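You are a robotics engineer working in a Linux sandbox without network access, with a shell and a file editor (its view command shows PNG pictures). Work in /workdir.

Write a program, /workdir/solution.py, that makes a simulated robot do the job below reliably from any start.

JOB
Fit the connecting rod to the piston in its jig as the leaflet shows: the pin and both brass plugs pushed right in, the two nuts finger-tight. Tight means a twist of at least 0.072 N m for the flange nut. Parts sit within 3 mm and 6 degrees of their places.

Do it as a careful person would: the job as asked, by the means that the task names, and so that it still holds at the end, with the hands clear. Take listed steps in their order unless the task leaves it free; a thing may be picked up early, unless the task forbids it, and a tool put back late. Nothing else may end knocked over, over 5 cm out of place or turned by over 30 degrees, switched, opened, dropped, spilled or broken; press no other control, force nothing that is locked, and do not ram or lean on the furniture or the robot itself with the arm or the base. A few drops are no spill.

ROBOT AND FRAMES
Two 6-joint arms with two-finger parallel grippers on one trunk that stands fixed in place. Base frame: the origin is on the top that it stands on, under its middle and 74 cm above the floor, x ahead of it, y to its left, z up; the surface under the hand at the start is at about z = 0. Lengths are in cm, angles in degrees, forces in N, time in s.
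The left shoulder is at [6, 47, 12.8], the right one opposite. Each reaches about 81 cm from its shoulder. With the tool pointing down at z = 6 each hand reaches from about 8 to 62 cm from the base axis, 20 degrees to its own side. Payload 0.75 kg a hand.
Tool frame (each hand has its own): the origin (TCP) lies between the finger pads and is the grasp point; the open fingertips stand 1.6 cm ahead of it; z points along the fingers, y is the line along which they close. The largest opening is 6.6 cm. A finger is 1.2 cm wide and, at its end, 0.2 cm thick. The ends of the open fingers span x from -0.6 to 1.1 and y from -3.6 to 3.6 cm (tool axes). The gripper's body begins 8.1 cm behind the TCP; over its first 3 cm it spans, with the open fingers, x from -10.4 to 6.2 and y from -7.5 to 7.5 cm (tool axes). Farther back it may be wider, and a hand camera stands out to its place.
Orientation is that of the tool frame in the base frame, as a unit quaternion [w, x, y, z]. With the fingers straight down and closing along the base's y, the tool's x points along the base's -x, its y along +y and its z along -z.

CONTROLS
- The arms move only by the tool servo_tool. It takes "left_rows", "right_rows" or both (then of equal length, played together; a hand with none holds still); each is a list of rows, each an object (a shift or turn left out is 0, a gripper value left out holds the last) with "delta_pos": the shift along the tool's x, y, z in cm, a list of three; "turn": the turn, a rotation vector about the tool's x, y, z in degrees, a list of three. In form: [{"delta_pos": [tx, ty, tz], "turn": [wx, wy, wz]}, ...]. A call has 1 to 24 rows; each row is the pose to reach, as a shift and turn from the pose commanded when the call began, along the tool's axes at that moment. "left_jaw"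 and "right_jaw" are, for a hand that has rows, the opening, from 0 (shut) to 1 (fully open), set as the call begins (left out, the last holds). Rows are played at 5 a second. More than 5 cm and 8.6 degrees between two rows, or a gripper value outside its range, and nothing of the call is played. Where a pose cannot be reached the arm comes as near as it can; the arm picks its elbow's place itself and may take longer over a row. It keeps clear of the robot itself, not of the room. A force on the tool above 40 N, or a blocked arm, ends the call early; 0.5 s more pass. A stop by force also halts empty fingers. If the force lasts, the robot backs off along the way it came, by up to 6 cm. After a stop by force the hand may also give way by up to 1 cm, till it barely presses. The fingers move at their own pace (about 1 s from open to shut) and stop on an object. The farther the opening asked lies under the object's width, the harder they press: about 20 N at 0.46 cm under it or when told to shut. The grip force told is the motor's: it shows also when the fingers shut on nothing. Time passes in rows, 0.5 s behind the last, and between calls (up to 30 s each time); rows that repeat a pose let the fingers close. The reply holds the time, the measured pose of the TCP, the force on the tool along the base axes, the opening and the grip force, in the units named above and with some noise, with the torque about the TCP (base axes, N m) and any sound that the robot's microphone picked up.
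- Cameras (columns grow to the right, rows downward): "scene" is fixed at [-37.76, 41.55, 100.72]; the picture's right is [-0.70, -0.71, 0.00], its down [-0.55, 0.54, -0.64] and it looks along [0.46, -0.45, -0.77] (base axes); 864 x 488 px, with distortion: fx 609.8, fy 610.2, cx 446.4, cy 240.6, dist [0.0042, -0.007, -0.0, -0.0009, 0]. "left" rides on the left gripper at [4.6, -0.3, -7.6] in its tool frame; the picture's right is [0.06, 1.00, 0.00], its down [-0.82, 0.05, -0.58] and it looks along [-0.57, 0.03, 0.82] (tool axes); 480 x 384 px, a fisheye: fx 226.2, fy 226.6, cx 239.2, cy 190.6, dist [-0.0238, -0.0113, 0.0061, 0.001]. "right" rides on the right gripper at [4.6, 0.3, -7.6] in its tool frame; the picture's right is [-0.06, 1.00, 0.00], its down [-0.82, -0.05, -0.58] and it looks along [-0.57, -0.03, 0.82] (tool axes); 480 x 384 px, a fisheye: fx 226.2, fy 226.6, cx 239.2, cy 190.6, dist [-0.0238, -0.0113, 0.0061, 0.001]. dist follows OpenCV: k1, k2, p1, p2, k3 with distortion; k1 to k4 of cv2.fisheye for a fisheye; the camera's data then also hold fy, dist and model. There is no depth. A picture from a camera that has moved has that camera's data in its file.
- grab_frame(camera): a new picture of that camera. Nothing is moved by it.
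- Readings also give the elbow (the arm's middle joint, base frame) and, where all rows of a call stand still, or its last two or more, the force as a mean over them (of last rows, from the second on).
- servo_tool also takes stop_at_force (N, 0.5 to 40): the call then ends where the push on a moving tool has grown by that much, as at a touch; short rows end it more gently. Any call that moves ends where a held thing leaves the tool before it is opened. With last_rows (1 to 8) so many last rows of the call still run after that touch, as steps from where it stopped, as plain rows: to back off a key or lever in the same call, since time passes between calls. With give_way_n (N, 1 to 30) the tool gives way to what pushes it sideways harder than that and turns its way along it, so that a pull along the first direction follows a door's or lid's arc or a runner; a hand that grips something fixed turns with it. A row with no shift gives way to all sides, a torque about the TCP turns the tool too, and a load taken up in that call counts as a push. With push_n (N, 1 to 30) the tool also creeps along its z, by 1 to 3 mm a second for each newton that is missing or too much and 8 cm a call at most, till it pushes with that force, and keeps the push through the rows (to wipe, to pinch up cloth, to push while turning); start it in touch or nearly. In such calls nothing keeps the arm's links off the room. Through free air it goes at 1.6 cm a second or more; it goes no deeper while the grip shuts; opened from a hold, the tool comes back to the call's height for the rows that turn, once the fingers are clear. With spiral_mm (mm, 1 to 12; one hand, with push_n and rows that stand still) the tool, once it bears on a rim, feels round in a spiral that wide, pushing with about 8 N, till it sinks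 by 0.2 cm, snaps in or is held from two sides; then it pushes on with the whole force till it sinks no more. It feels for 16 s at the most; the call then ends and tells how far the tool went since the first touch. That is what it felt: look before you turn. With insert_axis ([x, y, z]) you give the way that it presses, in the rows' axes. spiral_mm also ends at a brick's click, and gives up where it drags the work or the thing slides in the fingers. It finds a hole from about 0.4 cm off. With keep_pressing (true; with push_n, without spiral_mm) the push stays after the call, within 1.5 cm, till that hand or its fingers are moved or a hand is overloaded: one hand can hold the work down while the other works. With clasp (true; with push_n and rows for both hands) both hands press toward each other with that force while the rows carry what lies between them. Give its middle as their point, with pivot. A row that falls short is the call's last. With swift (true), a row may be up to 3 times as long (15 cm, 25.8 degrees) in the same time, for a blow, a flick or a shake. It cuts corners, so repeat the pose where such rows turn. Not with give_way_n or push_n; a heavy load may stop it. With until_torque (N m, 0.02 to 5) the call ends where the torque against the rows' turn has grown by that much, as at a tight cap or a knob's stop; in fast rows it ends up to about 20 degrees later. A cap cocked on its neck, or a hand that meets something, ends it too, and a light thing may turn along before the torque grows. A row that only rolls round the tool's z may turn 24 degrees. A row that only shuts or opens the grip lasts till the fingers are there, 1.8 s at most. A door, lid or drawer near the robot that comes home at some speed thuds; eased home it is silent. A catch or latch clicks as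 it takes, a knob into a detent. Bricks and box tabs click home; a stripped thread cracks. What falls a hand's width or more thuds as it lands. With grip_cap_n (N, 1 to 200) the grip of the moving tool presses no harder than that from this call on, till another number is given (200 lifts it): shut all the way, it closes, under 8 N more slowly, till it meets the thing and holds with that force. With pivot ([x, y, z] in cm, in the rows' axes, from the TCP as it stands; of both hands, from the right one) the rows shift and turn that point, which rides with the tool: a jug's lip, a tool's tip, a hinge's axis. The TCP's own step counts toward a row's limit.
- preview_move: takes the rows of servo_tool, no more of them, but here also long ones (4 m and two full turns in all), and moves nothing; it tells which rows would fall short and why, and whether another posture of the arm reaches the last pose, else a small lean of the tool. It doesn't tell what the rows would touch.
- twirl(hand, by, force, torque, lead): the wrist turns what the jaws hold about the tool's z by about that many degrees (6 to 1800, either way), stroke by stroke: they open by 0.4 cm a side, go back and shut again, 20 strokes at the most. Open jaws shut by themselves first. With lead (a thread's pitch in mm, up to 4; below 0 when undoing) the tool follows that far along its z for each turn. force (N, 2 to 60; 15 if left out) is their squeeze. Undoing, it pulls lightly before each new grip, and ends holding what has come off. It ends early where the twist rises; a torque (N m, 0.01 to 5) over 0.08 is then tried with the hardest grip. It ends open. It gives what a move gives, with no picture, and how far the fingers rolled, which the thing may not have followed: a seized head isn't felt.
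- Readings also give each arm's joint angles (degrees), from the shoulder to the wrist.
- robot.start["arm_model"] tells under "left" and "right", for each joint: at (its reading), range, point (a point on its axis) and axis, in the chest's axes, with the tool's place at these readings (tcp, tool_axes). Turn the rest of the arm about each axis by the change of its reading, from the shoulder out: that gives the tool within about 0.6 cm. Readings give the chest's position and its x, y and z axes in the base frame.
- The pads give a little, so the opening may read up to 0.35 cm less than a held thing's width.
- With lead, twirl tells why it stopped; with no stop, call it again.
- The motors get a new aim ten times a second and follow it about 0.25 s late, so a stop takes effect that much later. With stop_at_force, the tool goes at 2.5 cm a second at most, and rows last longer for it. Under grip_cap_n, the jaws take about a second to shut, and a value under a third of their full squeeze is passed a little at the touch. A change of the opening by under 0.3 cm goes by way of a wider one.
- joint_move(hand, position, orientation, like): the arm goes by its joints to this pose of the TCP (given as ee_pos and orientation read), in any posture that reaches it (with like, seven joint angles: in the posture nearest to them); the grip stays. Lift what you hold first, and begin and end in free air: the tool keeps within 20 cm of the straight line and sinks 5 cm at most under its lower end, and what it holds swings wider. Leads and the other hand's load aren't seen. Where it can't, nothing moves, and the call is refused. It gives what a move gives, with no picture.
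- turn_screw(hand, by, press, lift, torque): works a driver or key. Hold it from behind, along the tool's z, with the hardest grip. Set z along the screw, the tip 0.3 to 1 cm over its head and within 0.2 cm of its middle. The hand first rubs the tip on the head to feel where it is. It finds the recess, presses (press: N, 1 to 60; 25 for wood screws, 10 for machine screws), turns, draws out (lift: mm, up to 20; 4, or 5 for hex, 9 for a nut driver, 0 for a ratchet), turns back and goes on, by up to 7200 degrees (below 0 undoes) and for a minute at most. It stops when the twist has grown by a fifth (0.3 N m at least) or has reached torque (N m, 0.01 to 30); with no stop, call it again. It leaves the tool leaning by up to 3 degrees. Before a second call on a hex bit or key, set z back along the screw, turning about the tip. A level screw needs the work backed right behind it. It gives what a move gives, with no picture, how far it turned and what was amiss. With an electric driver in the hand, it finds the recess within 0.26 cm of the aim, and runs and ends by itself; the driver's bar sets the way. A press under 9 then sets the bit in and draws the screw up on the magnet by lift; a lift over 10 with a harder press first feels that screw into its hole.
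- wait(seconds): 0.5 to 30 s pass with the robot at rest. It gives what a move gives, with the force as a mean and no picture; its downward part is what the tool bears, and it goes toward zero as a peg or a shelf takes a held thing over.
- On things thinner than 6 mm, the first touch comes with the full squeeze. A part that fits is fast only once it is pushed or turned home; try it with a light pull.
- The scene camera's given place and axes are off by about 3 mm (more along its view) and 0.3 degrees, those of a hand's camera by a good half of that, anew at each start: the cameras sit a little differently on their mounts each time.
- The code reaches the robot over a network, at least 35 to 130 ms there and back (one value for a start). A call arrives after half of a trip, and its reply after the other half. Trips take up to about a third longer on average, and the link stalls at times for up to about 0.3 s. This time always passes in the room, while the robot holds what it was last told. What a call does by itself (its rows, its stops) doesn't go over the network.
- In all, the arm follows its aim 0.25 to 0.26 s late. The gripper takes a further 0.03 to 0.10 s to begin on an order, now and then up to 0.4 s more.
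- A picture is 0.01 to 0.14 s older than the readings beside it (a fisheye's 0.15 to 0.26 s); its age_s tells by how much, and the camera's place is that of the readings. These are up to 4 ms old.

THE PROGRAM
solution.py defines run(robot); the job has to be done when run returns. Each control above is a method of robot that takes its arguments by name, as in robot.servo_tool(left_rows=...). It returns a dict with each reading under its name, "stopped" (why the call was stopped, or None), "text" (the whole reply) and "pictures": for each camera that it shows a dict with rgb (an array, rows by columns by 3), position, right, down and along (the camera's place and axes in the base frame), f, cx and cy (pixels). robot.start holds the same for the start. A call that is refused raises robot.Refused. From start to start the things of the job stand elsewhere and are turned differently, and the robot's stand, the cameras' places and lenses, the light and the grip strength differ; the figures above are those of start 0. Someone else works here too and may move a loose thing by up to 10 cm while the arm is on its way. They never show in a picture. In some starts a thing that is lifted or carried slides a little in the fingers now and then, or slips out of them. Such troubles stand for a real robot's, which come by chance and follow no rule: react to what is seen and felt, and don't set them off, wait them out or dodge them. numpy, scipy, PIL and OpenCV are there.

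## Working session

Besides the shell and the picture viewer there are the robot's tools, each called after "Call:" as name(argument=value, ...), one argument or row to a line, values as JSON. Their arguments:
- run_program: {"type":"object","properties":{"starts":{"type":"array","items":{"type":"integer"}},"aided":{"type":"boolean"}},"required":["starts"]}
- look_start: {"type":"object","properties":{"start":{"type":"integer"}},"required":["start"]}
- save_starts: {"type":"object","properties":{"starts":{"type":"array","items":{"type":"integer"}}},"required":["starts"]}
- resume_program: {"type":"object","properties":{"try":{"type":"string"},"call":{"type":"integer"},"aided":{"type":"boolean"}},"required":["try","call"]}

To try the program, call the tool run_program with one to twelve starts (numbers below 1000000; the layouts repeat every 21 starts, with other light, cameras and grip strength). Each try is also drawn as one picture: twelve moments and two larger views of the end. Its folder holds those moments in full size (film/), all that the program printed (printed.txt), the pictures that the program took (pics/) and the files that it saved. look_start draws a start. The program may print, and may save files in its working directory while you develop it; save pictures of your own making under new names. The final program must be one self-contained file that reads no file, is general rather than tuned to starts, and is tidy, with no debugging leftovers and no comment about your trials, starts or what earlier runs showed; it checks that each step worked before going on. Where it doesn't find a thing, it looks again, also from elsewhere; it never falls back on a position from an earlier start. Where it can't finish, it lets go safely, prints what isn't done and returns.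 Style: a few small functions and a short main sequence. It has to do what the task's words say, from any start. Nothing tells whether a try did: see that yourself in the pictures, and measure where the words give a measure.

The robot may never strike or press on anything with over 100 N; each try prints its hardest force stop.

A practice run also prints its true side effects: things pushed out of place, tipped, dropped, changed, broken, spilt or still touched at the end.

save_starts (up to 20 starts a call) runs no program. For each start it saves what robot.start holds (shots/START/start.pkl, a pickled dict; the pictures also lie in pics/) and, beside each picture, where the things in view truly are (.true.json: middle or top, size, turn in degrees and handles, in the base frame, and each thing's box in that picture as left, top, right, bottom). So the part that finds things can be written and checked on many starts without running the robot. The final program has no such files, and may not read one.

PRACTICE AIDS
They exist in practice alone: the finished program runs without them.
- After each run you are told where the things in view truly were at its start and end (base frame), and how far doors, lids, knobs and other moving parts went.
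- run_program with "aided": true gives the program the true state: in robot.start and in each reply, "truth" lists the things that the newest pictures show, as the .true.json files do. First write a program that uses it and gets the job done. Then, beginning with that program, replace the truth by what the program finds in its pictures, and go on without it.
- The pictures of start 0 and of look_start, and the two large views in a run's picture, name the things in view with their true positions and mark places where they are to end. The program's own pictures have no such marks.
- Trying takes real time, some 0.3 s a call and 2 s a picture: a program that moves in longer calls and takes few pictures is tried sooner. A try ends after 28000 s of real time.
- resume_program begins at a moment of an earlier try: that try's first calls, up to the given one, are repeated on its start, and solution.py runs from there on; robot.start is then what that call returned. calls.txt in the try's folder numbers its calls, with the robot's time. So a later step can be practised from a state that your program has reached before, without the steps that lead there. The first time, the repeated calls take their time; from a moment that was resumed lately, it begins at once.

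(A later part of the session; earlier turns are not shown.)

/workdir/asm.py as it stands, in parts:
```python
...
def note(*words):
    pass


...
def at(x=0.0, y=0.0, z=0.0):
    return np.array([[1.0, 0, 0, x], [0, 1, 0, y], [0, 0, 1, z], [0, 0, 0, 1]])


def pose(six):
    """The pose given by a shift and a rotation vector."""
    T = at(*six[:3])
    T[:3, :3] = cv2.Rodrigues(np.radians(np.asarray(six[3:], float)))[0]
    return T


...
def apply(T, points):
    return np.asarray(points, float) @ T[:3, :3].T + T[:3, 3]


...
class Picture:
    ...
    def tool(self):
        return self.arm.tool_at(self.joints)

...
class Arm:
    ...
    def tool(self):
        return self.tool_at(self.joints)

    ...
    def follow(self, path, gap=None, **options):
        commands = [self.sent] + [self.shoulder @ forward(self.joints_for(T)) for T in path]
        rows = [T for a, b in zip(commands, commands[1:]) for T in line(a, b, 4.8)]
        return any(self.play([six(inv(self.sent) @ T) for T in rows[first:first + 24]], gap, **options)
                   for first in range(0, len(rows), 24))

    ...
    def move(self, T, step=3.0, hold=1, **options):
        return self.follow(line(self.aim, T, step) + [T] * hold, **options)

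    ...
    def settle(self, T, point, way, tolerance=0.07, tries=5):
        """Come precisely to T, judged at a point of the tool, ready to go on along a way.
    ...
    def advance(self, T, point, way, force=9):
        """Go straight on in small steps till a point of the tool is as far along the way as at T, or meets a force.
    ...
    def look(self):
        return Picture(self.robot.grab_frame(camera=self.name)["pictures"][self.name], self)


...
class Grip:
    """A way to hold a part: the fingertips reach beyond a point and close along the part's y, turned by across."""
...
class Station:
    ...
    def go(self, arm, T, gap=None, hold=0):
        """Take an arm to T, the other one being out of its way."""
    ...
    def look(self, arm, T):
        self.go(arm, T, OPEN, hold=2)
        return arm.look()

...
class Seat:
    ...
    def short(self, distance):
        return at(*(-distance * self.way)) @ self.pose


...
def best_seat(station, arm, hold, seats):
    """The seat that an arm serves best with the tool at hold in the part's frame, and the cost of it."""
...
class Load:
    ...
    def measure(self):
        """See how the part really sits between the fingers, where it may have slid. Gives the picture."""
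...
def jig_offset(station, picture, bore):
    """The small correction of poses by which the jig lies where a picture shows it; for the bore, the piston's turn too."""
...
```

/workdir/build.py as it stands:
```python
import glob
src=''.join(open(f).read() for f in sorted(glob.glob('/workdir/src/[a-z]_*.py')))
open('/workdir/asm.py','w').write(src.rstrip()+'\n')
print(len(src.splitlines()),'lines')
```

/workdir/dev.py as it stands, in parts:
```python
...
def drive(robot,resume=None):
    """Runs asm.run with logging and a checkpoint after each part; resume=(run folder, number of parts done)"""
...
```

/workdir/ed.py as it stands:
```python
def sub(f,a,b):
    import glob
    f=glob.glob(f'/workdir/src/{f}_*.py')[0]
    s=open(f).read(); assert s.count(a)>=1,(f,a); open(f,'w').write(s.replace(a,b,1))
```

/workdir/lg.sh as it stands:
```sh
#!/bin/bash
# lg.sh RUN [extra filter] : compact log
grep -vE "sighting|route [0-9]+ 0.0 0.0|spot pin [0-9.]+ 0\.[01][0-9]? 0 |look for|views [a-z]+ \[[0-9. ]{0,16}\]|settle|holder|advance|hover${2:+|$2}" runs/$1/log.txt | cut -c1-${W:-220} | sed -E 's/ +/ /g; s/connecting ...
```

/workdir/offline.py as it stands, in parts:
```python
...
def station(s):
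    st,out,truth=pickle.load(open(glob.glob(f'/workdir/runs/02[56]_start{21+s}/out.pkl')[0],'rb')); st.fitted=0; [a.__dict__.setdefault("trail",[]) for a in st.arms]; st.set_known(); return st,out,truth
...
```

```bash
cd /workdir && awk -F'[][ ]' '$2>=284 && $2<=345' runs/029_start3/log.txt | grep -E "advance|inserted|settle|in hand|jig off|piston" | sed -E 's/ +/ /g' | cut -c1-200 | head -70; sed -n '290,297p' runs/029_start3/calls.txt | cut -c1-200
```

```text
[286 566s] in hand plug 1.4 [ 0.44 0.04 0.01 1.42 0.48 -0.03 0.16 5.74] True TRUE [([16.3, -5.8, 6.9], -90.0, 33), ([16.0, 1.6, 7.2], 90.0, 15)]
[286 566s] jig offset 0.54 [-0.26 0.45 0.06] ERR [ 0.11 -0.15 0.12]
[286 566s] piston 0.39 -0.06 [([16.0, 0.0, 7.1], -90.0, 0)]
[287 569s] settle [-0.15 0.31 -0.01] [-0.54 -0.04 -0.02]
[288 572s] settle [-0.06 0. 0.04] [-0.1 -0.01 0.26]
[289 574s] settle [-0.03 -0.03 -0.07] [-0.02 -0.03 -0.02]
[290 576s] settle [-0.08 0.01 0.04] [-0.01 -0.01 0.06]
[291 579s] settle [ 0.13 0.06 -0. ] [ 0.1 -0.01 -0.15]
[292 581s] settle [-0.02 -0.01 0. ] [ 0.16 -0.11 0.26]
[293 582s] advance 0.55 [-0.07 1.76 -0.03] [-1.2, -3.2, -0.4]
[294 583s] advance 1.1 [-0.05 1.27 0.1 ] [-0.6, -2.4, -0.5]
[295 584s] advance 1.65 [-0.03 0.61 -0.01] [-0.3, -2.9, -0.4]
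[296 586s] advance 2.2 [-0.04 0.4 0.01] [-1.4, -12.9, 4.8]
[296 586s] inserted plug 0.4 (0, 0) [-1.32 -0.05 -0.23] [-0.85 -0.05 0. ] TRUE [([16.0, -2.5, 7.1], -90.0, 33), ([16.0, 2.2, 7.2], 90.0, 14)]
[299 588s] in hand plug 1.4 [ 0.41 0.02 -0.05 1.43 0.43 -0.04 0.09 7.79] True TRUE [([16.2, -5.2, 6.9], -91.0, 33), ([16.0, 2.2, 7.2], 90.0, 15)]
[299 588s] jig offset 0.55 [-0.27 0.45 0.05] ERR [ 0.09 -0.16 0.05]
[299 588s] piston 0.41 -0.19 [([16.0, 0.0, 7.1], -90.0, 0)]
[300 592s] settle [-0.27 0.31 -0.02] [-0.55 -0.11 0.08]
[301 594s] settle [0.15 0.02 0.05] [ 0.17 -0.01 -0.1 ]
[302 596s] settle [-0.04 -0.08 -0.03] [ 0.15 -0.03 -0.17]
[303 597s] advance 0.55 [-0.11 1.75 -0.06] [-0.7, -3.2, 0.1]
[304 598s] advance 1.1 [-0.09 1.23 0.01] [0.2, -3.1, -0.3]
[305 600s] advance 1.65 [-0.1 0.66 0.04] [-1.9, -2.4, 0.1]
[306 601s] advance 2.2 [-0.12 0.36 -0.06] [-2.8, -14.1, 6.7]
[306 601s] inserted plug 0.36 (0, 0) [-1.24 -0.12 -0.18] [-0.81 -0.12 0.06] TRUE [([16.1, -2.4, 7.1], -91.0, 34), ([16.0, 2.3, 7.2], 90.0, 14)]
[309 604s] in hand plug 1.4 [ 0.43 0.02 -0.05 1.79 0.47 -0.01 0.04 8.04] True TRUE [([16.4, -5.2, 6.8], -91.0, 33), ([16.0, 2.3, 7.2], 90.0, 14)]
[309 604s] jig offset 0.56 [-0.28 0.39 0.04] ERR [ 0.04 -0.13 0.21]
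[309 604s] piston 0.44 0.22 [([16.0, 0.0, 7.1], -90.0, 0)]
[310 607s] settle [-0.2 0.25 -0.02] [-0.52 -0.1 -0.03]
[311 609s] settle [-0.03 0. 0.01] [ 0.23 -0.07 0.12]
[312 610s] advance 0.55 [-0.1 1.82 0.02] [-1.1, -2.0, 1.6]
[313 611s] advance 1.1 [-0.06 1.19 0.02] [-0.4, -3.2, 0.2]
[314 612s] advance 1.65 [-0.04 0.71 0.05] [-1.5, -2.3, 1.3]
[315 614s] advance 2.2 [-0.16 0.48 0. ] [-1.1, -15.4, 6.4]
[315 614s] inserted plug 0.49 (0.13, 0) [-1.33 -0.16 -0.26] [-0.94 -0.15 -0. ] TRUE [([16.2, -2.6, 6.9], -90.0, 33), ([16.0, 2.3, 7.2], 90.0, 14)]
[318 616s] in hand plug 1.4 [ 0.42 0. 0.01 0.81 0.43 -0.01 0.05 3.84] True TRUE [([16.2, -5.2, 6.8], -90.0, 33), ([16.0, 2.3, 7.2], 90.0, 14)]
[318 616s] jig offset 0.54 [-0.31 0.53 0.11] ERR [ 0.14 -0.24 0.1 ]
[318 616s] piston 0.43 -0.37 [([16.0, 0.0, 7.1], -90.0, 0)]
[319 620s] settle [-0.18 0.3 -0.01] [-0.19 -0.22 -0.07]
[320 622s] settle [-0.06 0.01 0.02] [-0.18 0.17 0.18]
[321 624s] settle [-0.05 -0.03 -0.01] [-0.13 -0.12 -0.18]
[322 625s] advance 0.55 [-0.06 1.83 0.01] [-1.7, -2.3, -0.2]
[323 627s] advance 1.1 [ 0.03 1.29 -0. ] [-0.9, -2.7, -0.7]
[324 628s] advance 1.65 [-0.05 0.67 0. ] [-1.2, -2.1, -0.1]
[325 629s] advance 2.2 [0. 0.32 0.12] [-1.8, -6.8, 0.4]
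[326 630s] advance 2.45 [-0.01 0.3 0.13] [-2.8, -16.7, 7.0]
[326 630s] inserted plug 0.3 (-0.13, 0) [-1.15 -0. -0.36] [-0.75 -0. -0.12] TRUE [([16.0, -2.3, 7.2], -91.0, 33), ([16.0, 2.3, 7.2], 90.0, 15)]
[329 633s] in hand plug 1.4 [ 0.44 -0. 0.01 0.36 0.45 -0.02 0.05 3.59] True TRUE [([16.4, -5.1, 7.0], -91.0, 33), ([16.0, 2.3, 7.2], 90.0, 15)]
[329 633s] jig offset 0.54 [-0.31 0.52 0.11] ERR [ 0.08 -0.24 0.09]
[329 633s] piston 0.4 0.21 [([16.0, 0.0, 7.1], -90.0, 0)]
[330 636s] settle [-0.21 0.28 -0.03] [-0.42 -0.08 -0.01]
[331 638s] settle [ 0.02 -0.02 0.04] [-0.04 0.09 0.09]
[332 639s] advance 0.55 [-0.03 1.77 0.02] [-0.9, -3.6, 0.0]
[333 640s] advance 1.1 [-0.07 1.25 -0. ] [-1.0, -3.5, -0.6]
[334 641s] advance 1.65 [-0.12 0.66 0.03] [-0.4, -3.0, -0.2]
[335 643s] advance 2.2 [-0.12 0.39 -0.01] [-1.4, -10.6, 4.7]
[335 643s] inserted plug 0.4 (0, 0.1) [-1.26 -0.11 -0.23] [-0.85 -0.11 0.01] TRUE [([16.0, -2.4, 7.1], -90.0, 34), ([16.0, 2.3, 7.2], 90.0, 15)]
[338 645s] in hand plug 1.4 [ 0.46 0.01 -0.06 2.02 0.52 -0.03 0.07 8.57] True TRUE [([16.3, -5.2, 6.8], -90.0, 34), ([16.0, 2.3, 7.2], 90.0, 15)]
[338 645s] jig offset 0.51 [-0.34 0.55 0.14] ERR [ 0.16 -0.22 0.1 ]
[338 645s] piston 0.34 1.25 [([16.0, 0.0, 7.1], -91.0, 0)]
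[339 648s] settle [-0.2 0.21 0.01] [-0.26 -0.16 0.17]
[340 651s] settle [-0. 0.01 -0.02] [-0.13 0.09 -0.15]
[341 652s] advance 0.55 [-0.08 1.8 -0.05] [-0.3, -2.3, 0.4]
[342 653s] advance 1.1 [-0.06 1.27 -0.03] [-1.6, -1.7, 0.2]
[343 654s] advance 1.65 [-0.05 0.71 -0.01] [-0.1, -2.1, -0.3]
[344 655s] advance 2.2 [-0.13 0.5 0. ] [-2.1, -14.6, 5.1]
[344 655s] inserted plug 0.51 (0, -0.1) [-1.32 -0.11 -0.26] [-0.96 -0.11 0. ] TRUE [([16.2, -2.5, 7.0], -89.0, 34), ([16.0, 2.3, 7.2], 90.0, 15)]
290 576.3 s servo_tool
291 578.6 s servo_tool
292 581.0 s servo_tool
293 582.2 s servo_tool
294 583.3 s servo_tool
295 584.5 s servo_tool
296 585.6 s servo_tool
297 587.2 s servo_tool
```

```bash
cd /workdir && grep CHECKPOINT runs/029_start3/log.txt runs/029_start6/log.txt | cut -c1-80; python - <<'EOF'
from ed import sub
sub('g',"[Grip((-0.8, 0, -0.6), 0, 40, 1.5), Grip((-0.88, 0, -0.55), 0, 31, 1.5, cost=1)]","[Grip((-1.03, 0, -0.53), 0, 40, 1.5), Grip((-1.08, 0, -0.47), 0, 31, 1.5, cost=1)]")
EOF
python build.py; cat > solution.py <<'EOF'
import sys; sys.path.insert(0,'/workdir')
from dev import *
import asm
def insert(station,seats):
    if seats[0].on_bench: return real(station,seats)
    load,arm=station.load,station.load.arm; log=arm.robot
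    cost,seat=best_seat(station,arm,inv(load.pose),seats)
    nose=np.array([1.,0,0]); way=seat.way
    station.go(arm,seat.short(seat.free+1.5)@inv(load.pose))
    def tell(tag):
        log.fresh={}; arm.look(); F=inv(shift@seat.pose)@arm.tool
        log.note(tag,'corner',apply(F,(-.17,0,1.6))-[1.8,0,0],'centre',apply(F@load.pose,(0,0,0))-[1.8,0,0],arm.reply[arm.name+'_force'],'TRUE',log.tell('pin plug'),log.tell('gudgeon pin'),log.tell('piston'))
    for k,(mode,off) in enumerate([(m,o) for m in('wiggle','spiral') for o in[(0,0),(.25,0),(0,.25),(-.25,0),(0,-.25)]]):
        arm.move(seat.short(seat.free+.5)@inv(load.pose),1,2)
        picture=load.measure(); side=picture.tool[:3,1]; up=np.cross(side,way)
        shift=jig_offset(station,picture,True)
        o=at(*(off[0]*up+off[1]*side)); point=apply(load.pose,nose)
        arm.settle(o@shift@seat.short(seat.free)@inv(load.pose),point,way,.06,3)
        start=arm.aim
        arm.advance(o@shift@seat.pose@inv(load.pose),point,way,7)
        tell(f'{mode} {off} stalled')
        if mode=='wiggle':
            base=arm.aim
            for r in(.25,.4,.55):
                track=[]
                for q in range(4):
                    arm.follow([at(*(r*(np.cos(a)*up+np.sin(a)*side)))@base for a in (q+np.arange(1,5)/4)*np.pi/2])
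                    track.append(apply(inv(shift@seat.pose)@arm.tool@load.pose,(0,0,0))-[1.8,0,0])
                log.note('track',r,np.array(track).ravel())
            arm.move(base); tell('wiggled')
            arm.move(at(*-way)@start,1)
        else:
            arm.reply=log.servo_tool(**{arm.name+'_rows':[{}]*3},push_n=8,spiral_mm=4,insert_axis=list(way@arm.tool[:3,:3]))
            tell('spiralled'); arm.sent=arm.reading
            arm.move(at(*(-3.5*way))@arm.aim,1)
            arm.reply=log.joint_move(hand=arm.name,position=arm.reply[arm.name+'_ee_pos'],orientation=arm.reply[arm.name+'_orientation']); arm.sent=S=arm.reading
    raise SystemExit
real=asm.insert; asm.insert=insert
def run(robot):
    try: drive(robot,('029_start3',3))
    except SystemExit: pass
EOF
```

```text
runs/029_start3/log.txt:[35 54s] CHECKPOINT 0 cpu 21.36
runs/029_start3/log.txt:[100 171s] CHECKPOINT 1 cpu 26.36
runs/029_start3/log.txt:[159 287s] CHECKPOINT 2 cpu 45.77
runs/029_start3/log.txt:[211 404s] CHECKPOINT 3 cpu 70.23
runs/029_start3/log.txt:[490 910s] CHECKPOINT 4 cpu 126.99
runs/029_start3/log.txt:[544 1023s] CHECKPOINT 5 cpu 138.61
runs/029_start3/log.txt:[585 1103s] CHECKPOINT 6 cpu 148.42
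runs/029_start3/log.txt:[625 1181s] CHECKPOINT 7 cpu 158.15
runs/029_start3/log.txt:[723 1368s] CHECKPOINT 8 cpu 169.09
runs/029_start3/log.txt:[823 1559s] CHECKPOINT 9 cpu 178.92
runs/029_start6/log.txt:[35 54s] CHECKPOINT 0 cpu 22.4
runs/029_start6/log.txt:[74 140s] CHECKPOINT 1 cpu 27.1
runs/029_start6/log.txt:[149 339s] CHECKPOINT 2 cpu 71.94
runs/029_start6/log.txt:[239 530s] CHECKPOINT 3 cpu 97.97
1534 lines
```

Call:
resume_program(
  try="029_start3",
  call=211,
  aided=true,
)

```text
start 3: the program ran to its end; ended at 1463 s after 622 calls; force stops 3, the hardest at 44 N; side effects: pn plug0 is still touched; picture: runs/033_start3/film.png
truly, at the start (base frame, cm): connecting rod middle [22.9, 19.1, 9.0], turned -51.0 degrees; gudgeon pin middle [5.6, 24.6, 0.8], turned -88.0 degrees; pin plug middle [1.5, 17.6, 0.7], turned 107.0 degrees; pin plug middle [3.5, 34.0, 0.7], turned -147.0 degrees; rod shell middle [21.3, -11.7, 0.8], turned 52.0 degrees; setting mandrel middle [0.6, -18.4, 1.7], turned -157.0 degrees; rod cap middle [32.3, -6.1, 1.1], turned 177.0 degrees; flange nut middle [9.9, -19.2, 0.5], turned -29.0 degrees; flange nut middle [1.5, -25.2, 0.5], turned 124.0 degrees; rod holder middle [22.9, 19.1, 6.1], turned -51.0 degrees; leaflet middle [51.2, -21.1, 13.3], turned -98.0 degrees; piston middle [16.0, 0.0, 7.1], turned -90.0 degrees; mandrel holder middle [21.0, -24.0, 1.1], turned -90.0 degrees; pin holder middle [9.6, 24.7, 1.1], turned -87.0 degrees; nut holder middle [9.0, -29.0, 0.9], turned -90.0 degrees
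truly, at the end (base frame, cm): connecting rod middle [16.0, 0.0, 13.3], turned -90.0 degrees; pin plug middle [14.4, -5.1, 7.6], turned -94.0 degrees; rod shell middle [21.3, -11.7, 0.8], turned 52.0 degrees; setting mandrel middle [0.6, -18.4, 1.7], turned -157.0 degrees; rod cap middle [32.8, -9.5, 1.1], turned 176.0 degrees; flange nut middle [9.9, -19.2, 0.5], turned -29.0 degrees; flange nut middle [1.5, -25.2, 0.5], turned 124.0 degrees; piston middle [16.0, 0.0, 7.1], turned -94.0 degrees; mandrel holder middle [21.0, -24.0, 1.1], turned -90.0 degrees; nut holder middle [9.0, -29.0, 0.9], turned -90.0 degrees; rod holder middle [22.6, 19.4, 6.1], turned -51.0 degrees; pin holder middle [9.6, 24.7, 1.1], turned -87.0 degrees; leaflet middle [51.2, -21.1, 13.3], turned -98.0 degrees; blue bench bin middle [59.0, 47.0, 3.8], turned -87.0 degrees
```

```bash
cd /workdir; W=260 ./lg.sh 033_start3 "jig off|piston [0-9]|spot" | head -120
```

```text
[211 0s] === STEP plug
[226 453s] choose plug direct inf seat 0.49 detour 0.0 (np.float64(0.0009871405043731898), 'left', array([ 28.5 , 6. , 0.68, 81.04, 140.36, -14.29]))
[228 459s] last look plug 0.31 [-0.02 0.01 -0.02] [-0.08 -0.02 -1.14] TRUE [([1.5, 17.6, 0.7], 107.0, 20), ([16.0, 1.6, 7.2], 90.0, 15)]
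[236 471s] gripped plug 1.43 [-0.02 -0.04 -0.12 -0.01 0.14 0.37]
[238 472s] in hand plug 1.43 [ 0.41 0.01 0.06 1.53 0.46 -0.17 0.53 6.49] False TRUE [([1.8, 18.2, 5.4], 110.0, 23), ([16.0, 1.6, 7.2], 90.0, 15)]
[239 477s] !! servo_tool ['heard: thud', 'stopped in row 11 (left hand): the held thing left the tool; the commanded pose is now the measured one']
[239 477s] TROUBLE plug the left arm was stopped: stopped in row 11 (left hand): the held thing left the tool; the commanded pose is now the measured one
[248 497s] choose plug direct inf seat 0.49 detour 3.01 (np.float64(3.0067666710159258), 'left', array([32. , 6. , 0.8, 0. , 0. , 90. ]))
[251 512s] last look plug 0.36 [ 0.08 0.02 -0.01] [-0.19 -0.44 0.03] TRUE [([7.9, 12.5, 1.0], 153.0, 90), ([16.0, 1.6, 7.2], 90.0, 15)]
[259 524s] gripped plug 1.42 [ 0.11 0.14 0.03 -0.23 0.45 -0.17]
[261 526s] in hand plug 1.42 [ 0.52 0.1 0.04 0.82 0.54 -0.1 0.55 -5.04] True TRUE [([8.2, 13.0, 5.2], 91.0, 89), ([16.0, 1.6, 7.2], 90.0, 15)]
[265 535s] in hand plug 1.42 [ 0.54 0.02 0.08 0.47 0.58 -0.14 0.43 -2.33] True TRUE [([31.8, 4.9, 3.8], -91.0, 11), ([16.0, 1.6, 7.2], 90.0, 15)]
[271 544s] inserted plug 0.01 (0, 0) [ 0.05 0.06 -0.26] [-0.07 0.06 0.11] TRUE [([31.9, 5.5, 0.8], -91.0, 11), ([16.0, 1.6, 7.2], 90.0, 15)]
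[279 562s] choose plug direct 0.49 seat 0.49 detour -10.0 None
[283 577s] last look plug 0.31 [-0.27 0.19 -0.01] [0.45 0.06 0.21] TRUE [([32.1, 5.8, 0.7], -83.0, 20), ([16.0, 1.6, 7.2], 90.0, 15)]
[290 588s] gripped plug 1.44 [-0.02 -0.11 -0.13 0.32 -0.25 0.04]
[292 590s] in hand plug 1.44 [ 0.47 0.03 0.07 -1.09 0.48 -0.07 0.2 -2.27] True TRUE [([31.6, 5.4, 4.1], -83.0, 21), ([16.0, 1.6, 7.2], 90.0, 15)]
[295 595s] in hand plug 1.44 [ 0.44 -0.03 0.03 -0.25 0.4 -0.28 0.45 1.79] True TRUE [([16.5, -5.6, 6.9], -92.0, 11), ([16.0, 1.6, 7.2], 90.0, 15)]
[304 608s] wiggle (0, 0) stalled corner [-2.94 -0.02 -0.23] centre [-2.29 -0.02 0.03] [-3.9, -20.3, 9.6] TRUE [([16.0, -2.1, 7.2], -91.0, 11), ([16.0, 2.4, 7.2], 90.0, 15)] [([16.0, 0.6, 7.2], -90.0, 34)] [([16.0, 0.0, 7.1], -90.0, 0)]
[308 614s] track 0.25 [-2.29 -0.03 0.03 -2.29 -0.02 0.03 -2.28 -0.02 0.03 -2.28 -0.03 0.03]
[312 619s] track 0.4 [-2.29 -0.04 0.02 -2.31 -0.03 0.02 -2.28 -0.03 0.03 -2.28 -0.04 0.02]
[316 625s] track 0.55 [-2.31 -0.04 0.02 -2.31 -0.02 0.03 -2.28 -0.04 0.02 -2.28 -0.06 0.02]
[318 626s] wiggled corner [-2.94 -0.06 -0.24] centre [-2.29 -0.05 0.02] [-4.0, -21.5, 10.7] TRUE [([16.0, -2.1, 7.2], -91.0, 11), ([16.0, 2.4, 7.2], 90.0, 15)] [([16.0, 0.6, 7.2], -90.0, 33)] [([16.0, 0.0, 7.1], -90.0, 0)]
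[321 628s] in hand plug 1.44 [ 0.42 -0.01 0.02 0.07 0.41 -0.18 0.31 3.74] True TRUE [([16.2, -5.2, 6.7], -91.0, 11), ([16.0, 2.3, 7.2], 90.0, 15)]
[328 639s] wiggle (0.25, 0) stalled corner [-3.49 -0.13 -0.59] centre [-2.82 -0.12 -0.33] [-1.6, -15.8, 6.8] TRUE [([16.1, -2.6, 6.8], -90.0, 11), ([16.0, 2.4, 7.2], 90.0, 15)] [([16.0, 0.5, 7.2], -90.0, 35)] [([16.0, 0.0, 7.1], -90.0, 0)]
[332 644s] track 0.25 [-2.79 -0.13 -0.37 -2.8 -0.11 -0.35 -2.78 -0.12 -0.36 -2.71 -0.13 -0.39]
[336 650s] track 0.4 [-2.67 -0.13 -0.44 -2.65 -0.05 -0.42 -2.61 -0.08 -0.39 -2.58 -0.11 -0.43]
[340 655s] track 0.55 [-2.56 -0.12 -0.47 -2.55 0.13 -0.45 -2.51 0.06 -0.38 -2.38 0.03 -0.38]
[342 656s] wiggled corner [-3.05 0.02 -0.65] centre [-2.38 0.03 -0.4 ] [-0.8, -7.0, 3.0] TRUE [([16.0, -2.6, 6.9], -90.0, 13), ([16.0, 2.4, 7.2], 90.0, 15)] [([16.0, 0.5, 7.2], -89.0, 34)] [([16.0, 0.0, 7.1], -89.0, 0)]
[345 659s] in hand plug 1.45 [ 0.35 0.01 -0.11 2.24 0.45 0.09 -0.26 12.57] False TRUE [([16.3, -5.6, 6.8], -90.0, 13), ([16.0, 2.3, 7.2], 90.0, 15)]
[354 673s] wiggle (0, 0.25) stalled corner [-2.71 0.16 -0.26] centre [-2.23 0.16 0.02] [-3.9, -20.2, 8.8] TRUE [([15.9, -2.6, 7.2], -90.0, 14), ([16.0, 2.4, 7.2], 90.0, 15)] [([16.0, 0.5, 7.2], -90.0, 35)] [([16.0, 0.0, 7.1], -90.0, 0)]
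[358 678s] track 0.25 [-2.21 0.15 0.02 -2.23 0.17 -0. -2.22 0.15 -0. -2.21 0.15 -0. ]
[359 679s] !! servo_tool ['stopped in row 3 (right hand): the force on the tool passed its limit at 43 N (the readings are from after the stop); the commanded pose is now the measured one']
[359 679s] TROUBLE plug the right arm was stopped: stopped in row 3 (right hand): the force on the tool passed its limit at 43 N (the readings are from after the stop); the commanded pose is now the measured one
[359 679s] route 15 30.91 3.42
[362 685s] in hand plug 1.45 [ 0.56 -0.04 -0.02 1.04 0.55 -0.05 -0.01 0.88] True TRUE [([28.8, -1.9, 3.4], -30.0, 17), ([16.1, 2.3, 7.2], 87.0, 15)]
[370 696s] inserted plug 0.26 (0, 0) [-0.66 -0.35 -0.11] [-0.16 -0.36 0.21] TRUE [([29.0, -1.6, 1.1], -31.0, 19), ([16.1, 2.3, 7.2], 87.0, 15)]
[372 699s] route 11 56.87 5.61
[379 716s] choose plug direct 0.49 seat 0.49 detour -10.0 None
[382 729s] last look plug 0.35 [-0.03 0.02 -0.01] [ 0.41 0.23 -0. ] TRUE [([28.5, -1.7, 0.7], -60.0, 52), ([16.1, 2.3, 7.2], 87.0, 15)]
[389 740s] gripped plug 1.43 [-0.01 -0.17 -0.12 0.35 -0.15 0.32]
[391 742s] in hand plug 1.43 [ 0.44 -0.04 0.01 -0.4 0.44 -0.22 0.27 1.05] True TRUE [([28.0, -2.1, 4.6], -61.0, 56), ([16.1, 2.3, 7.2], 87.0, 15)]
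[394 746s] in hand plug 1.43 [ 0.43 -0.02 0.02 0.06 0.44 -0.1 0.15 3.26] True TRUE [([16.2, -5.7, 6.9], -93.0, 56), ([16.1, 2.3, 7.2], 87.0, 15)]
[403 760s] wiggle (0, 0) stalled corner [-2.97 -0.03 -0.34] centre [-2.31 -0.02 -0.01] [-1.2, -17.8, 7.8] TRUE [([15.9, -2.1, 7.2], -95.0, 56), ([16.1, 2.5, 7.2], 88.0, 15)] [([16.0, 0.7, 7.2], -92.0, 35)] [([16.0, 0.0, 7.1], -93.0, 0)]
[407 766s] track 0.25 [-2.31 -0.03 -0.02 -2.31 -0.03 -0.02 -2.3 -0.03 -0.01 -2.3 -0.03 -0.01]
[411 771s] track 0.4 [-2.31 -0.05 -0.02 -2.31 -0.03 -0.02 -2.3 -0.03 -0.02 -2.28 -0.04 -0.02]
[415 777s] track 0.55 [-2.31 -0.04 -0.03 -2.31 -0.02 0.01 -2.28 -0.03 -0.01 -2.29 -0.04 -0.02]
[417 778s] wiggled corner [-2.95 -0.05 -0.34] centre [-2.29 -0.05 -0.02] [-2.4, -19.1, 9.8] TRUE [([15.9, -2.1, 7.2], -95.0, 56), ([16.1, 2.5, 7.2], 88.0, 15)] [([16.0, 0.7, 7.2], -92.0, 34)] [([16.0, 0.0, 7.1], -93.0, 0)]
[420 780s] in hand plug 1.43 [ 0.44 -0.02 0.03 -0.65 0.45 -0.14 0.21 -2.85] True TRUE [([16.1, -5.2, 7.0], -92.0, 56), ([16.1, 2.5, 7.2], 88.0, 15)]
[427 790s] wiggle (0.25, 0) stalled corner [-3.39 -0.05 -0.6 ] centre [-2.7 -0.05 -0.28] [-1.7, -17.6, 7.1] TRUE [([15.9, -2.6, 6.9], -93.0, 56), ([16.1, 2.5, 7.2], 88.0, 15)] [([16.0, 0.7, 7.2], -92.0, 34)] [([16.0, 0.0, 7.1], -93.0, 0)]
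[431 796s] track 0.25 [-2.69 -0.04 -0.36 -2.69 -0.04 -0.35 -2.67 -0.03 -0.35 -2.64 -0.07 -0.39]
[435 801s] track 0.4 [-2.61 -0.08 -0.42 -2.61 -0.03 -0.41 -2.54 -0.01 -0.39 -2.5 -0.03 -0.38]
[439 807s] track 0.55 [-2.46 -0.04 -0.41 -2.46 0.15 -0.34 -2.37 0.14 -0.27 -2.35 0.1 -0.29]
[441 808s] wiggled corner [-3.05 0.07 -0.63] centre [-2.36 0.07 -0.3 ] [-1.9, -7.9, 4.4] TRUE [([15.8, -2.5, 7.0], -91.0, 55), ([16.1, 2.5, 7.2], 88.0, 15)] [([16.0, 0.7, 7.2], -92.0, 34)] [([16.0, 0.0, 7.1], -93.0, 0)]
[444 810s] in hand plug 1.42 [ 0.3 0.04 -0.08 2.02 0.54 0.1 -0.31 14.74] False TRUE [([16.1, -5.6, 6.9], -89.0, 55), ([16.1, 2.5, 7.2], 88.0, 15)]
[452 822s] wiggle (0, 0.25) stalled corner [-2.83 0.29 -0.38] centre [-2.37 0.28 -0.04] [-2.1, -12.5, 5.6] TRUE [([15.6, -2.6, 7.0], -91.0, 56), ([16.1, 2.5, 7.2], 88.0, 15)] [([16.0, 0.7, 7.2], -92.0, 34)] [([16.0, 0.0, 7.1], -93.0, 0)]
[456 827s] track 0.25 [-2.3 0.28 -0.03 -2.29 0.27 -0.03 -2.25 0.24 0.01 -2.22 0.22 0.01]
[460 833s] track 0.4 [-2.23 0.23 0. -2.23 0.25 0.01 -2.21 0.24 0.03 -2.21 0.23 0.03]
[464 838s] track 0.55 [-2.23 0.23 0.01 -2.23 0.25 0.01 -2.19 0.24 0.04 -2.2 0.22 0.04]
[466 839s] wiggled corner [-2.68 0.25 -0.32] centre [-2.22 0.24 0.02] [-3.3, -13.6, 7.4] TRUE [([15.6, -2.5, 7.0], -92.0, 56), ([16.1, 2.5, 7.2], 88.0, 14)] [([16.0, 0.7, 7.2], -92.0, 33)] [([16.0, 0.0, 7.1], -93.0, 0)]
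[469 842s] in hand plug 1.42 [ 0.55 0. -0.13 0.87 0.57 0.05 -0.21 0.75] True TRUE [([16.1, -5.9, 6.8], -90.0, 56), ([16.1, 2.5, 7.2], 88.0, 14)]
[477 853s] wiggle (-0.25, 0) stalled corner [-2.77 -0.27 -0.54] centre [-2.4 -0.27 -0.14] [-1.6, -14.8, 2.8] TRUE [([16.2, -2.6, 7.0], -92.0, 56), ([16.1, 2.5, 7.2], 88.0, 14)] [([16.0, 0.7, 7.2], -92.0, 34)] [([16.0, 0.0, 7.1], -93.0, 0)]
[481 859s] track 0.25 [-2.38 -0.32 -0.15 -2.39 -0.29 -0.15 -2.38 -0.32 -0.14 -2.35 -0.34 -0.12]
[485 864s] track 0.4 [-2.35 -0.34 -0.13 -2.36 -0.31 -0.13 -2.34 -0.35 -0.11 -2.33 -0.39 -0.12]
[489 870s] track 0.55 [-2.35 -0.36 -0.12 -2.35 -0.32 -0.12 -2.32 -0.41 -0.13 -2.32 -0.44 -0.13]
[491 870s] wiggled corner [-2.7 -0.4 -0.54] centre [-2.33 -0.41 -0.13] [-2.2, -17.4, 7.5] TRUE [([16.3, -2.6, 7.0], -91.0, 55), ([16.1, 2.5, 7.2], 88.0, 14)] [([16.0, 0.7, 7.2], -92.0, 34)] [([16.0, 0.0, 7.1], -92.0, 0)]
[494 873s] in hand plug 1.42 [ 0.55 0.06 -0.09 0.49 0.57 0.14 -0.23 -0.29] True TRUE [([16.1, -5.6, 7.3], -89.0, 55), ([16.1, 2.5, 7.2], 88.0, 14)]
[503 886s] wiggle (0, -0.25) stalled corner [-2.69 -0.4 -0.51] centre [-2.42 -0.41 -0.1 ] [-1.4, -13.1, 4.4] TRUE [([16.2, -2.6, 7.0], -92.0, 55), ([16.1, 2.5, 7.2], 88.0, 14)] [([16.0, 0.7, 7.2], -92.0, 34)] [([16.0, 0.0, 7.1], -92.0, 0)]
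[507 892s] track 0.25 [-2.42 -0.43 -0.11 -2.41 -0.42 -0.1 -2.4 -0.43 -0.1 -2.4 -0.45 -0.1 ]
[511 898s] track 0.4 [-2.42 -0.43 -0.1 -2.42 -0.39 -0.11 -2.39 -0.44 -0.1 -2.4 -0.45 -0.09]
[515 903s] !! servo_tool ['stopped in row 4 (right hand): the force on the tool passed its limit at 44 N (the readings are from after the stop); the commanded pose is now the measured one']
[515 903s] TROUBLE plug the right arm was stopped: stopped in row 4 (right hand): the force on the tool passed its limit at 44 N (the readings are from after the stop); the commanded pose is now the measured one
[515 903s] route 31 38.71 8.81
[518 912s] !! servo_tool ['the right forearm leant on something, up to 6 N']
[519 912s] in hand plug 1.42 [ 0.27 0.01 0. -0.01 0.39 0.23 0.05 16.81] False TRUE [([31.9, 5.7, 3.4], -180.0, 69), ([16.0, 2.7, 7.2], 89.0, 13)]
[520 915s] !! servo_tool ['the right forearm leant on something, up to 43 N', 'hardest press of base, trunk or arm so far: 43 N']
[521 916s] !! servo_tool ['the right forearm leant on something, up to 47 N', 'hardest press of base, trunk or arm so far: 47 N', 'stopped in row 3 (right hand): the arm was blocked (forearm on something outside); the commanded pose is now the measured one']
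[521 916s] TROUBLE plug the right arm was stopped: stopped in row 3 (right hand): the arm was blocked (forearm on something outside); the commanded pose is now the measured one
[522 922s] !! servo_tool ['hardest press of base, trunk or arm so far: 47 N']
[523 924s] !! servo_tool ['hardest press of base, trunk or arm so far: 47 N']
[524 925s] !! servo_tool ['hardest press of base, trunk or arm so far: 47 N']
[525 925s] in hand plug 1.42 [ 0.32 0. 0.01 0.91 0.48 0.12 0.03 16.67] False TRUE [([28.9, 1.3, 3.2], -92.0, 65), ([16.0, 2.8, 7.1], 89.0, 15)]
[526 928s] !! servo_tool ['hardest press of base, trunk or arm so far: 47 N']
[527 930s] !! servo_tool ['hardest press of base, trunk or arm so far: 47 N']
[528 932s] !! servo_tool ['hardest press of base, trunk or arm so far: 47 N']
[529 933s] !! servo_tool ['hardest press of base, trunk or arm so far: 47 N']
[530 934s] !! servo_tool ['hardest press of base, trunk or arm so far: 47 N']
[530 934s] inserted plug 1.59 (0, 0) [-0.39 -0.2 1.85] [-0.13 -0.19 1.76] TRUE [([28.9, 2.0, 2.1], -92.0, 60), ([16.0, 2.8, 7.1], 89.0, 15)]
[531 936s] !! servo_tool ['hardest press of base, trunk or arm so far: 47 N']
[532 938s] !! servo_tool ['hardest press of base, trunk or arm so far: 47 N']
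[532 938s] route 17 10.81 1.17
[533 944s] !! servo_tool ['hardest press of base, trunk or arm so far: 47 N']
[535 948s] !! servo_tool ['hardest press of base, trunk or arm so far: 47 N']
[537 953s] !! servo_tool ['hardest press of base, trunk or arm so far: 47 N']
[538 953s] choose plug direct 3.06 seat 0.49 detour -7.43 None
[539 962s] !! servo_tool ['hardest press of base, trunk or arm so far: 47 N']
[540 962s] !! servo_tool ['hardest press of base, trunk or arm so far: 47 N']
[541 962s] last look plug 0.34 [-0.06 0.08 -0.01] [ 0.45 -0. -0.38] TRUE [([28.8, 2.4, 0.7], -92.0, 59), ([16.0, 2.8, 7.1], 89.0, 15)]
[542 965s] !! servo_tool ['hardest press of base, trunk or arm so far: 47 N']
[543 967s] !! servo_tool ['hardest press of base, trunk or arm so far: 47 N']
[544 970s] !! servo_tool ['hardest press of base, trunk or arm so far: 47 N']
[545 971s] !! servo_tool ['hardest press of base, trunk or arm so far: 47 N']
[546 972s] !! servo_tool ['hardest press of base, trunk or arm so far: 47 N']
[547 973s] !! servo_tool ['hardest press of base, trunk or arm so far: 47 N']
[548 974s] !! servo_tool ['hardest press of base, trunk or arm so far: 47 N']
[549 975s] !! servo_tool ['hardest press of base, trunk or arm so far: 47 N']
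[550 976s] !! servo_tool ['hardest press of base, trunk or arm so far: 47 N']
[551 978s] !! servo_tool ['hardest press of base, trunk or arm so far: 47 N']
[551 978s] gripped plug 1.37 [ 0.05 0.1 -0.04 0.26 0.29 -0.02]
[552 979s] !! servo_tool ['hardest press of base, trunk or arm so far: 47 N', 'stopped in row 3 (right hand): the held thing left the tool; the commanded pose is now the measured one']
[552 979s] TROUBLE plug the right arm was stopped: stopped in row 3 (right hand): the held thing left the tool; the commanded pose is now the measured one
[553 980s] !! servo_tool ['hardest press of base, trunk or arm so far: 47 N']
[554 982s] !! servo_tool ['hardest press of base, trunk or arm so far: 47 N']
[555 988s] !! servo_tool ['hardest press of base, trunk or arm so far: 47 N']
[557 991s] !! servo_tool ['hardest press of base, trunk or arm so far: 47 N']
[559 996s] !! servo_tool ['hardest press of base, trunk or arm so far: 47 N']
[561 1009s] !! servo_tool ['hardest press of base, trunk or arm so far: 47 N']
[562 1011s] !! servo_tool ['hardest press of base, trunk or arm so far: 47 N']
[564 1015s] !! servo_tool ['hardest press of base, trunk or arm so far: 47 N']
[566 1019s] !! servo_tool ['hardest press of base, trunk or arm so far: 47 N']
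```

```bash
cd /workdir && for s in 029_start0 029_start2 029_start3 029_start4 029_start5 029_start6 029_start9 033_start3; do echo "== $s"; grep -E -B2 "\] piston " runs/$s/log.txt | grep -E "in hand p|ERR" | awk '/in hand/{p=$5} /ERR/{print p, $0}' | sed -E 's/ +/ /g; s/jig offset //' | cut -c1-120 | head -9; done
```

```text
== 029_start0
pin [363 827s] 0.59 [-0.12 -0.11 0.08] ERR [-0.03 -0.01 0.04]
pin [375 847s] 0.56 [-0.16 -0.12 0.07] ERR [-0.03 0.09 -0.03]
plug [562 1268s] 0.59 [-0.15 -0.16 0.04] ERR [-0.02 -0.02 -0.01]
plug [659 1448s] 0.54 [0.28 0.22 0.02] ERR [-0.03 0.08 0.06]
== 029_start2
pin [114 293s] 0.51 [-0.09 -0.05 -0.01] ERR [0.01 0.02 0.03]
plug [169 402s] 0.51 [-0.13 -0.07 -0.01] ERR [-0. -0.05 -0.03]
plug [179 417s] 0.53 [-0.11 -0.01 0.01] ERR [-0.05 -0.07 -0.03]
plug [283 629s] 0.46 [0.14 0.06 0.03] ERR [ 0.03 -0.08 -0.04]
plug [353 824s] 0.48 [0.13 0.07 0.03] ERR [-0.06 -0.08 -0.03]
== 029_start3
pin [131 247s] 0.57 [ 0.1 -0.01 0.07] ERR [-0.12 -0.02 -0.05]
plug [190 373s] 0.58 [0.08 0.05 0.02] ERR [-0.12 0.02 0.03]
plug [286 566s] 0.54 [-0.26 0.45 0.06] ERR [ 0.11 -0.15 0.12]
plug [299 588s] 0.55 [-0.27 0.45 0.05] ERR [ 0.09 -0.16 0.05]
plug [309 604s] 0.56 [-0.28 0.39 0.04] ERR [ 0.04 -0.13 0.21]
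plug [318 616s] 0.54 [-0.31 0.53 0.11] ERR [ 0.14 -0.24 0.1 ]
plug [329 633s] 0.54 [-0.31 0.52 0.11] ERR [ 0.08 -0.24 0.09]
plug [338 645s] 0.51 [-0.34 0.55 0.14] ERR [ 0.16 -0.22 0.1 ]
plug [377 718s] 0.52 [-0.29 0.52 0.1 ] ERR [ 0.13 -0.21 0.03]
== 029_start4
pin [264 736s] 0.55 [0.07 0.06 0. ] ERR [0.01 0.04 0.05]
plug [330 883s] 0.54 [ 0.09 0.09 -0. ] ERR [-0. 0.1 0.01]
plug [403 1018s] 0.53 [ 0.05 0.07 -0. ] ERR [0.02 0.2 0.1 ]
plug [536 1301s] 0.42 [ 0.07 0.16 -0.01] ERR [-0.08 -0.12 0.02]
== 029_start5
pin [168 440s] 0.54 [ 0.1 -0.02 0.03] ERR [-0.04 0.1 0.01]
pin [178 454s] 0.57 [ 0.12 -0.04 0.05] ERR [ 0. -0. 0.03]
plug [268 646s] 0.55 [ 0.1 -0.03 0.05] ERR [-0.06 0. -0.06]
plug [319 750s] 0.56 [0.1 0.01 0.02] ERR [0.01 0.1 0.08]
== 029_start6
pin [121 294s] 0.52 [0.08 0. 0.05] ERR [ 0.04 -0.09 0.04]
plug [206 479s] 0.55 [ 0.1 -0. 0.01] ERR [ 0.05 0.1 -0.02]
plug [217 497s] 0.61 [0.11 0.03 0.03] ERR [0.04 0.07 0.02]
plug [310 713s] 0.53 [-0.07 0.17 0.05] ERR [-0.01 -0.06 -0.05]
plug [383 856s] 0.52 [-0.12 0.14 0.05] ERR [ 0.01 -0.1 0.05]
plug [392 870s] 0.55 [-0.08 0.17 0.04] ERR [-0.03 -0.05 -0.03]
plug [403 888s] 0.57 [-0.08 0.12 0.05] ERR [-0.03 -0.02 0.01]
plug [414 905s] 0.55 [-0.08 0.16 0.04] ERR [ 0.03 -0.09 0.05]
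plug [517 1122s] 0.55 [-0.08 0.17 0.08] ERR [-0.05 -0.11 0.04]
== 029_start9
pin [98 205s] 0.58 [0.29 0.07 0.03] ERR [-0.03 -0.04 0.02]
plug [145 292s] 0.59 [0.29 0.09 0.06] ERR [-0.05 0.03 0.01]
plug [231 480s] 0.54 [-0.09 0.21 0.04] ERR [-0.1 -0.16 -0.04]
== 033_start3
plug [295 595s] 0.54 [-0.26 0.45 0.06] ERR [ 0.09 -0.14 0.01]
plug [321 628s] 0.54 [-0.25 0.48 0.06] ERR [ 0.12 -0.17 0.06]
plug [345 659s] 0.53 [-0.28 0.43 0.07] ERR [ 0.12 0.18 -0.14]
plug [394 746s] 0.51 [-0.27 0.51 0.08] ERR [ 0.1 -0.16 0.05]
plug [420 780s] 0.53 [-0.3 0.49 0.1 ] ERR [ 0.11 -0.16 -0. ]
plug [444 810s] 0.52 [-0.32 0.48 0.08] ERR [ 0.18 0.04 -0.14]
plug [469 842s] 0.51 [-0.29 0.57 0.29] ERR [0.11 0.21 0.07]
plug [494 873s] 0.5 [-0.24 0.56 0.31] ERR [0.14 0.11 0.02]
plug [584 1058s] 0.51 [-0.28 0.5 0.1 ] ERR [ 0.14 -0.2 0. ]
```

```bash
cd /workdir && cat t_r.py kv.py | head -60
```

```text
from offline import *
from kv import kept
def pic(st,shot):
    n,q,gap,d=shot; arm=st.arms[n=='right']; p=Picture.__new__(Picture)
    p.rgb,p.arm,p.joints,p.gap=d['rgb'],arm,q,gap; p.focal,p.centre=np.array([d['f'],d['fy']]),np.array([d['cx'],d['cy']]); p.lens=[*d['dist'][::-1],1]; return p
if __name__=='__main__':
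  for run in('028_start9','028_start6'):
    n,st,_=pickle.load(open(f'runs/{run}/cp1.pkl','rb')); st.set_known()
    for k,kind,name,shots,hold,truth in kept(run):
        if name=='plug' and kind=='in hand':
            p=pic(st,shots[-1]); out=[]
            for R in(.8,.785,.77):
                sh=spindle((R-.16,-1),(R,-.83),(R,-.22),(0.42,-.22),(0.42,1))
                T=p.tool@inv(PLUG.grips[0].pose)
                if norm(six(inv(T)@p.tool@hold)[3:])>8: T=p.tool@hold
                F,s,_=fit([p],sh,T,[1,.05,.3,.3,.3,.5],(4,3,2,2,2,2)); out+=[R,round(s,2),six(inv(T)@F)[[0,2]]]
            print(run,k,*out)
"""kv.py RUN kind name [first last] : sheet of kept pictures"""
import pickle,sys,cv2,numpy as np
def kept(run):
    out=[]; f=open(f'/workdir/runs/{run}/keep.pkl','rb')
    while True:
        try: out.append(pickle.load(f))
        except EOFError: return out
```

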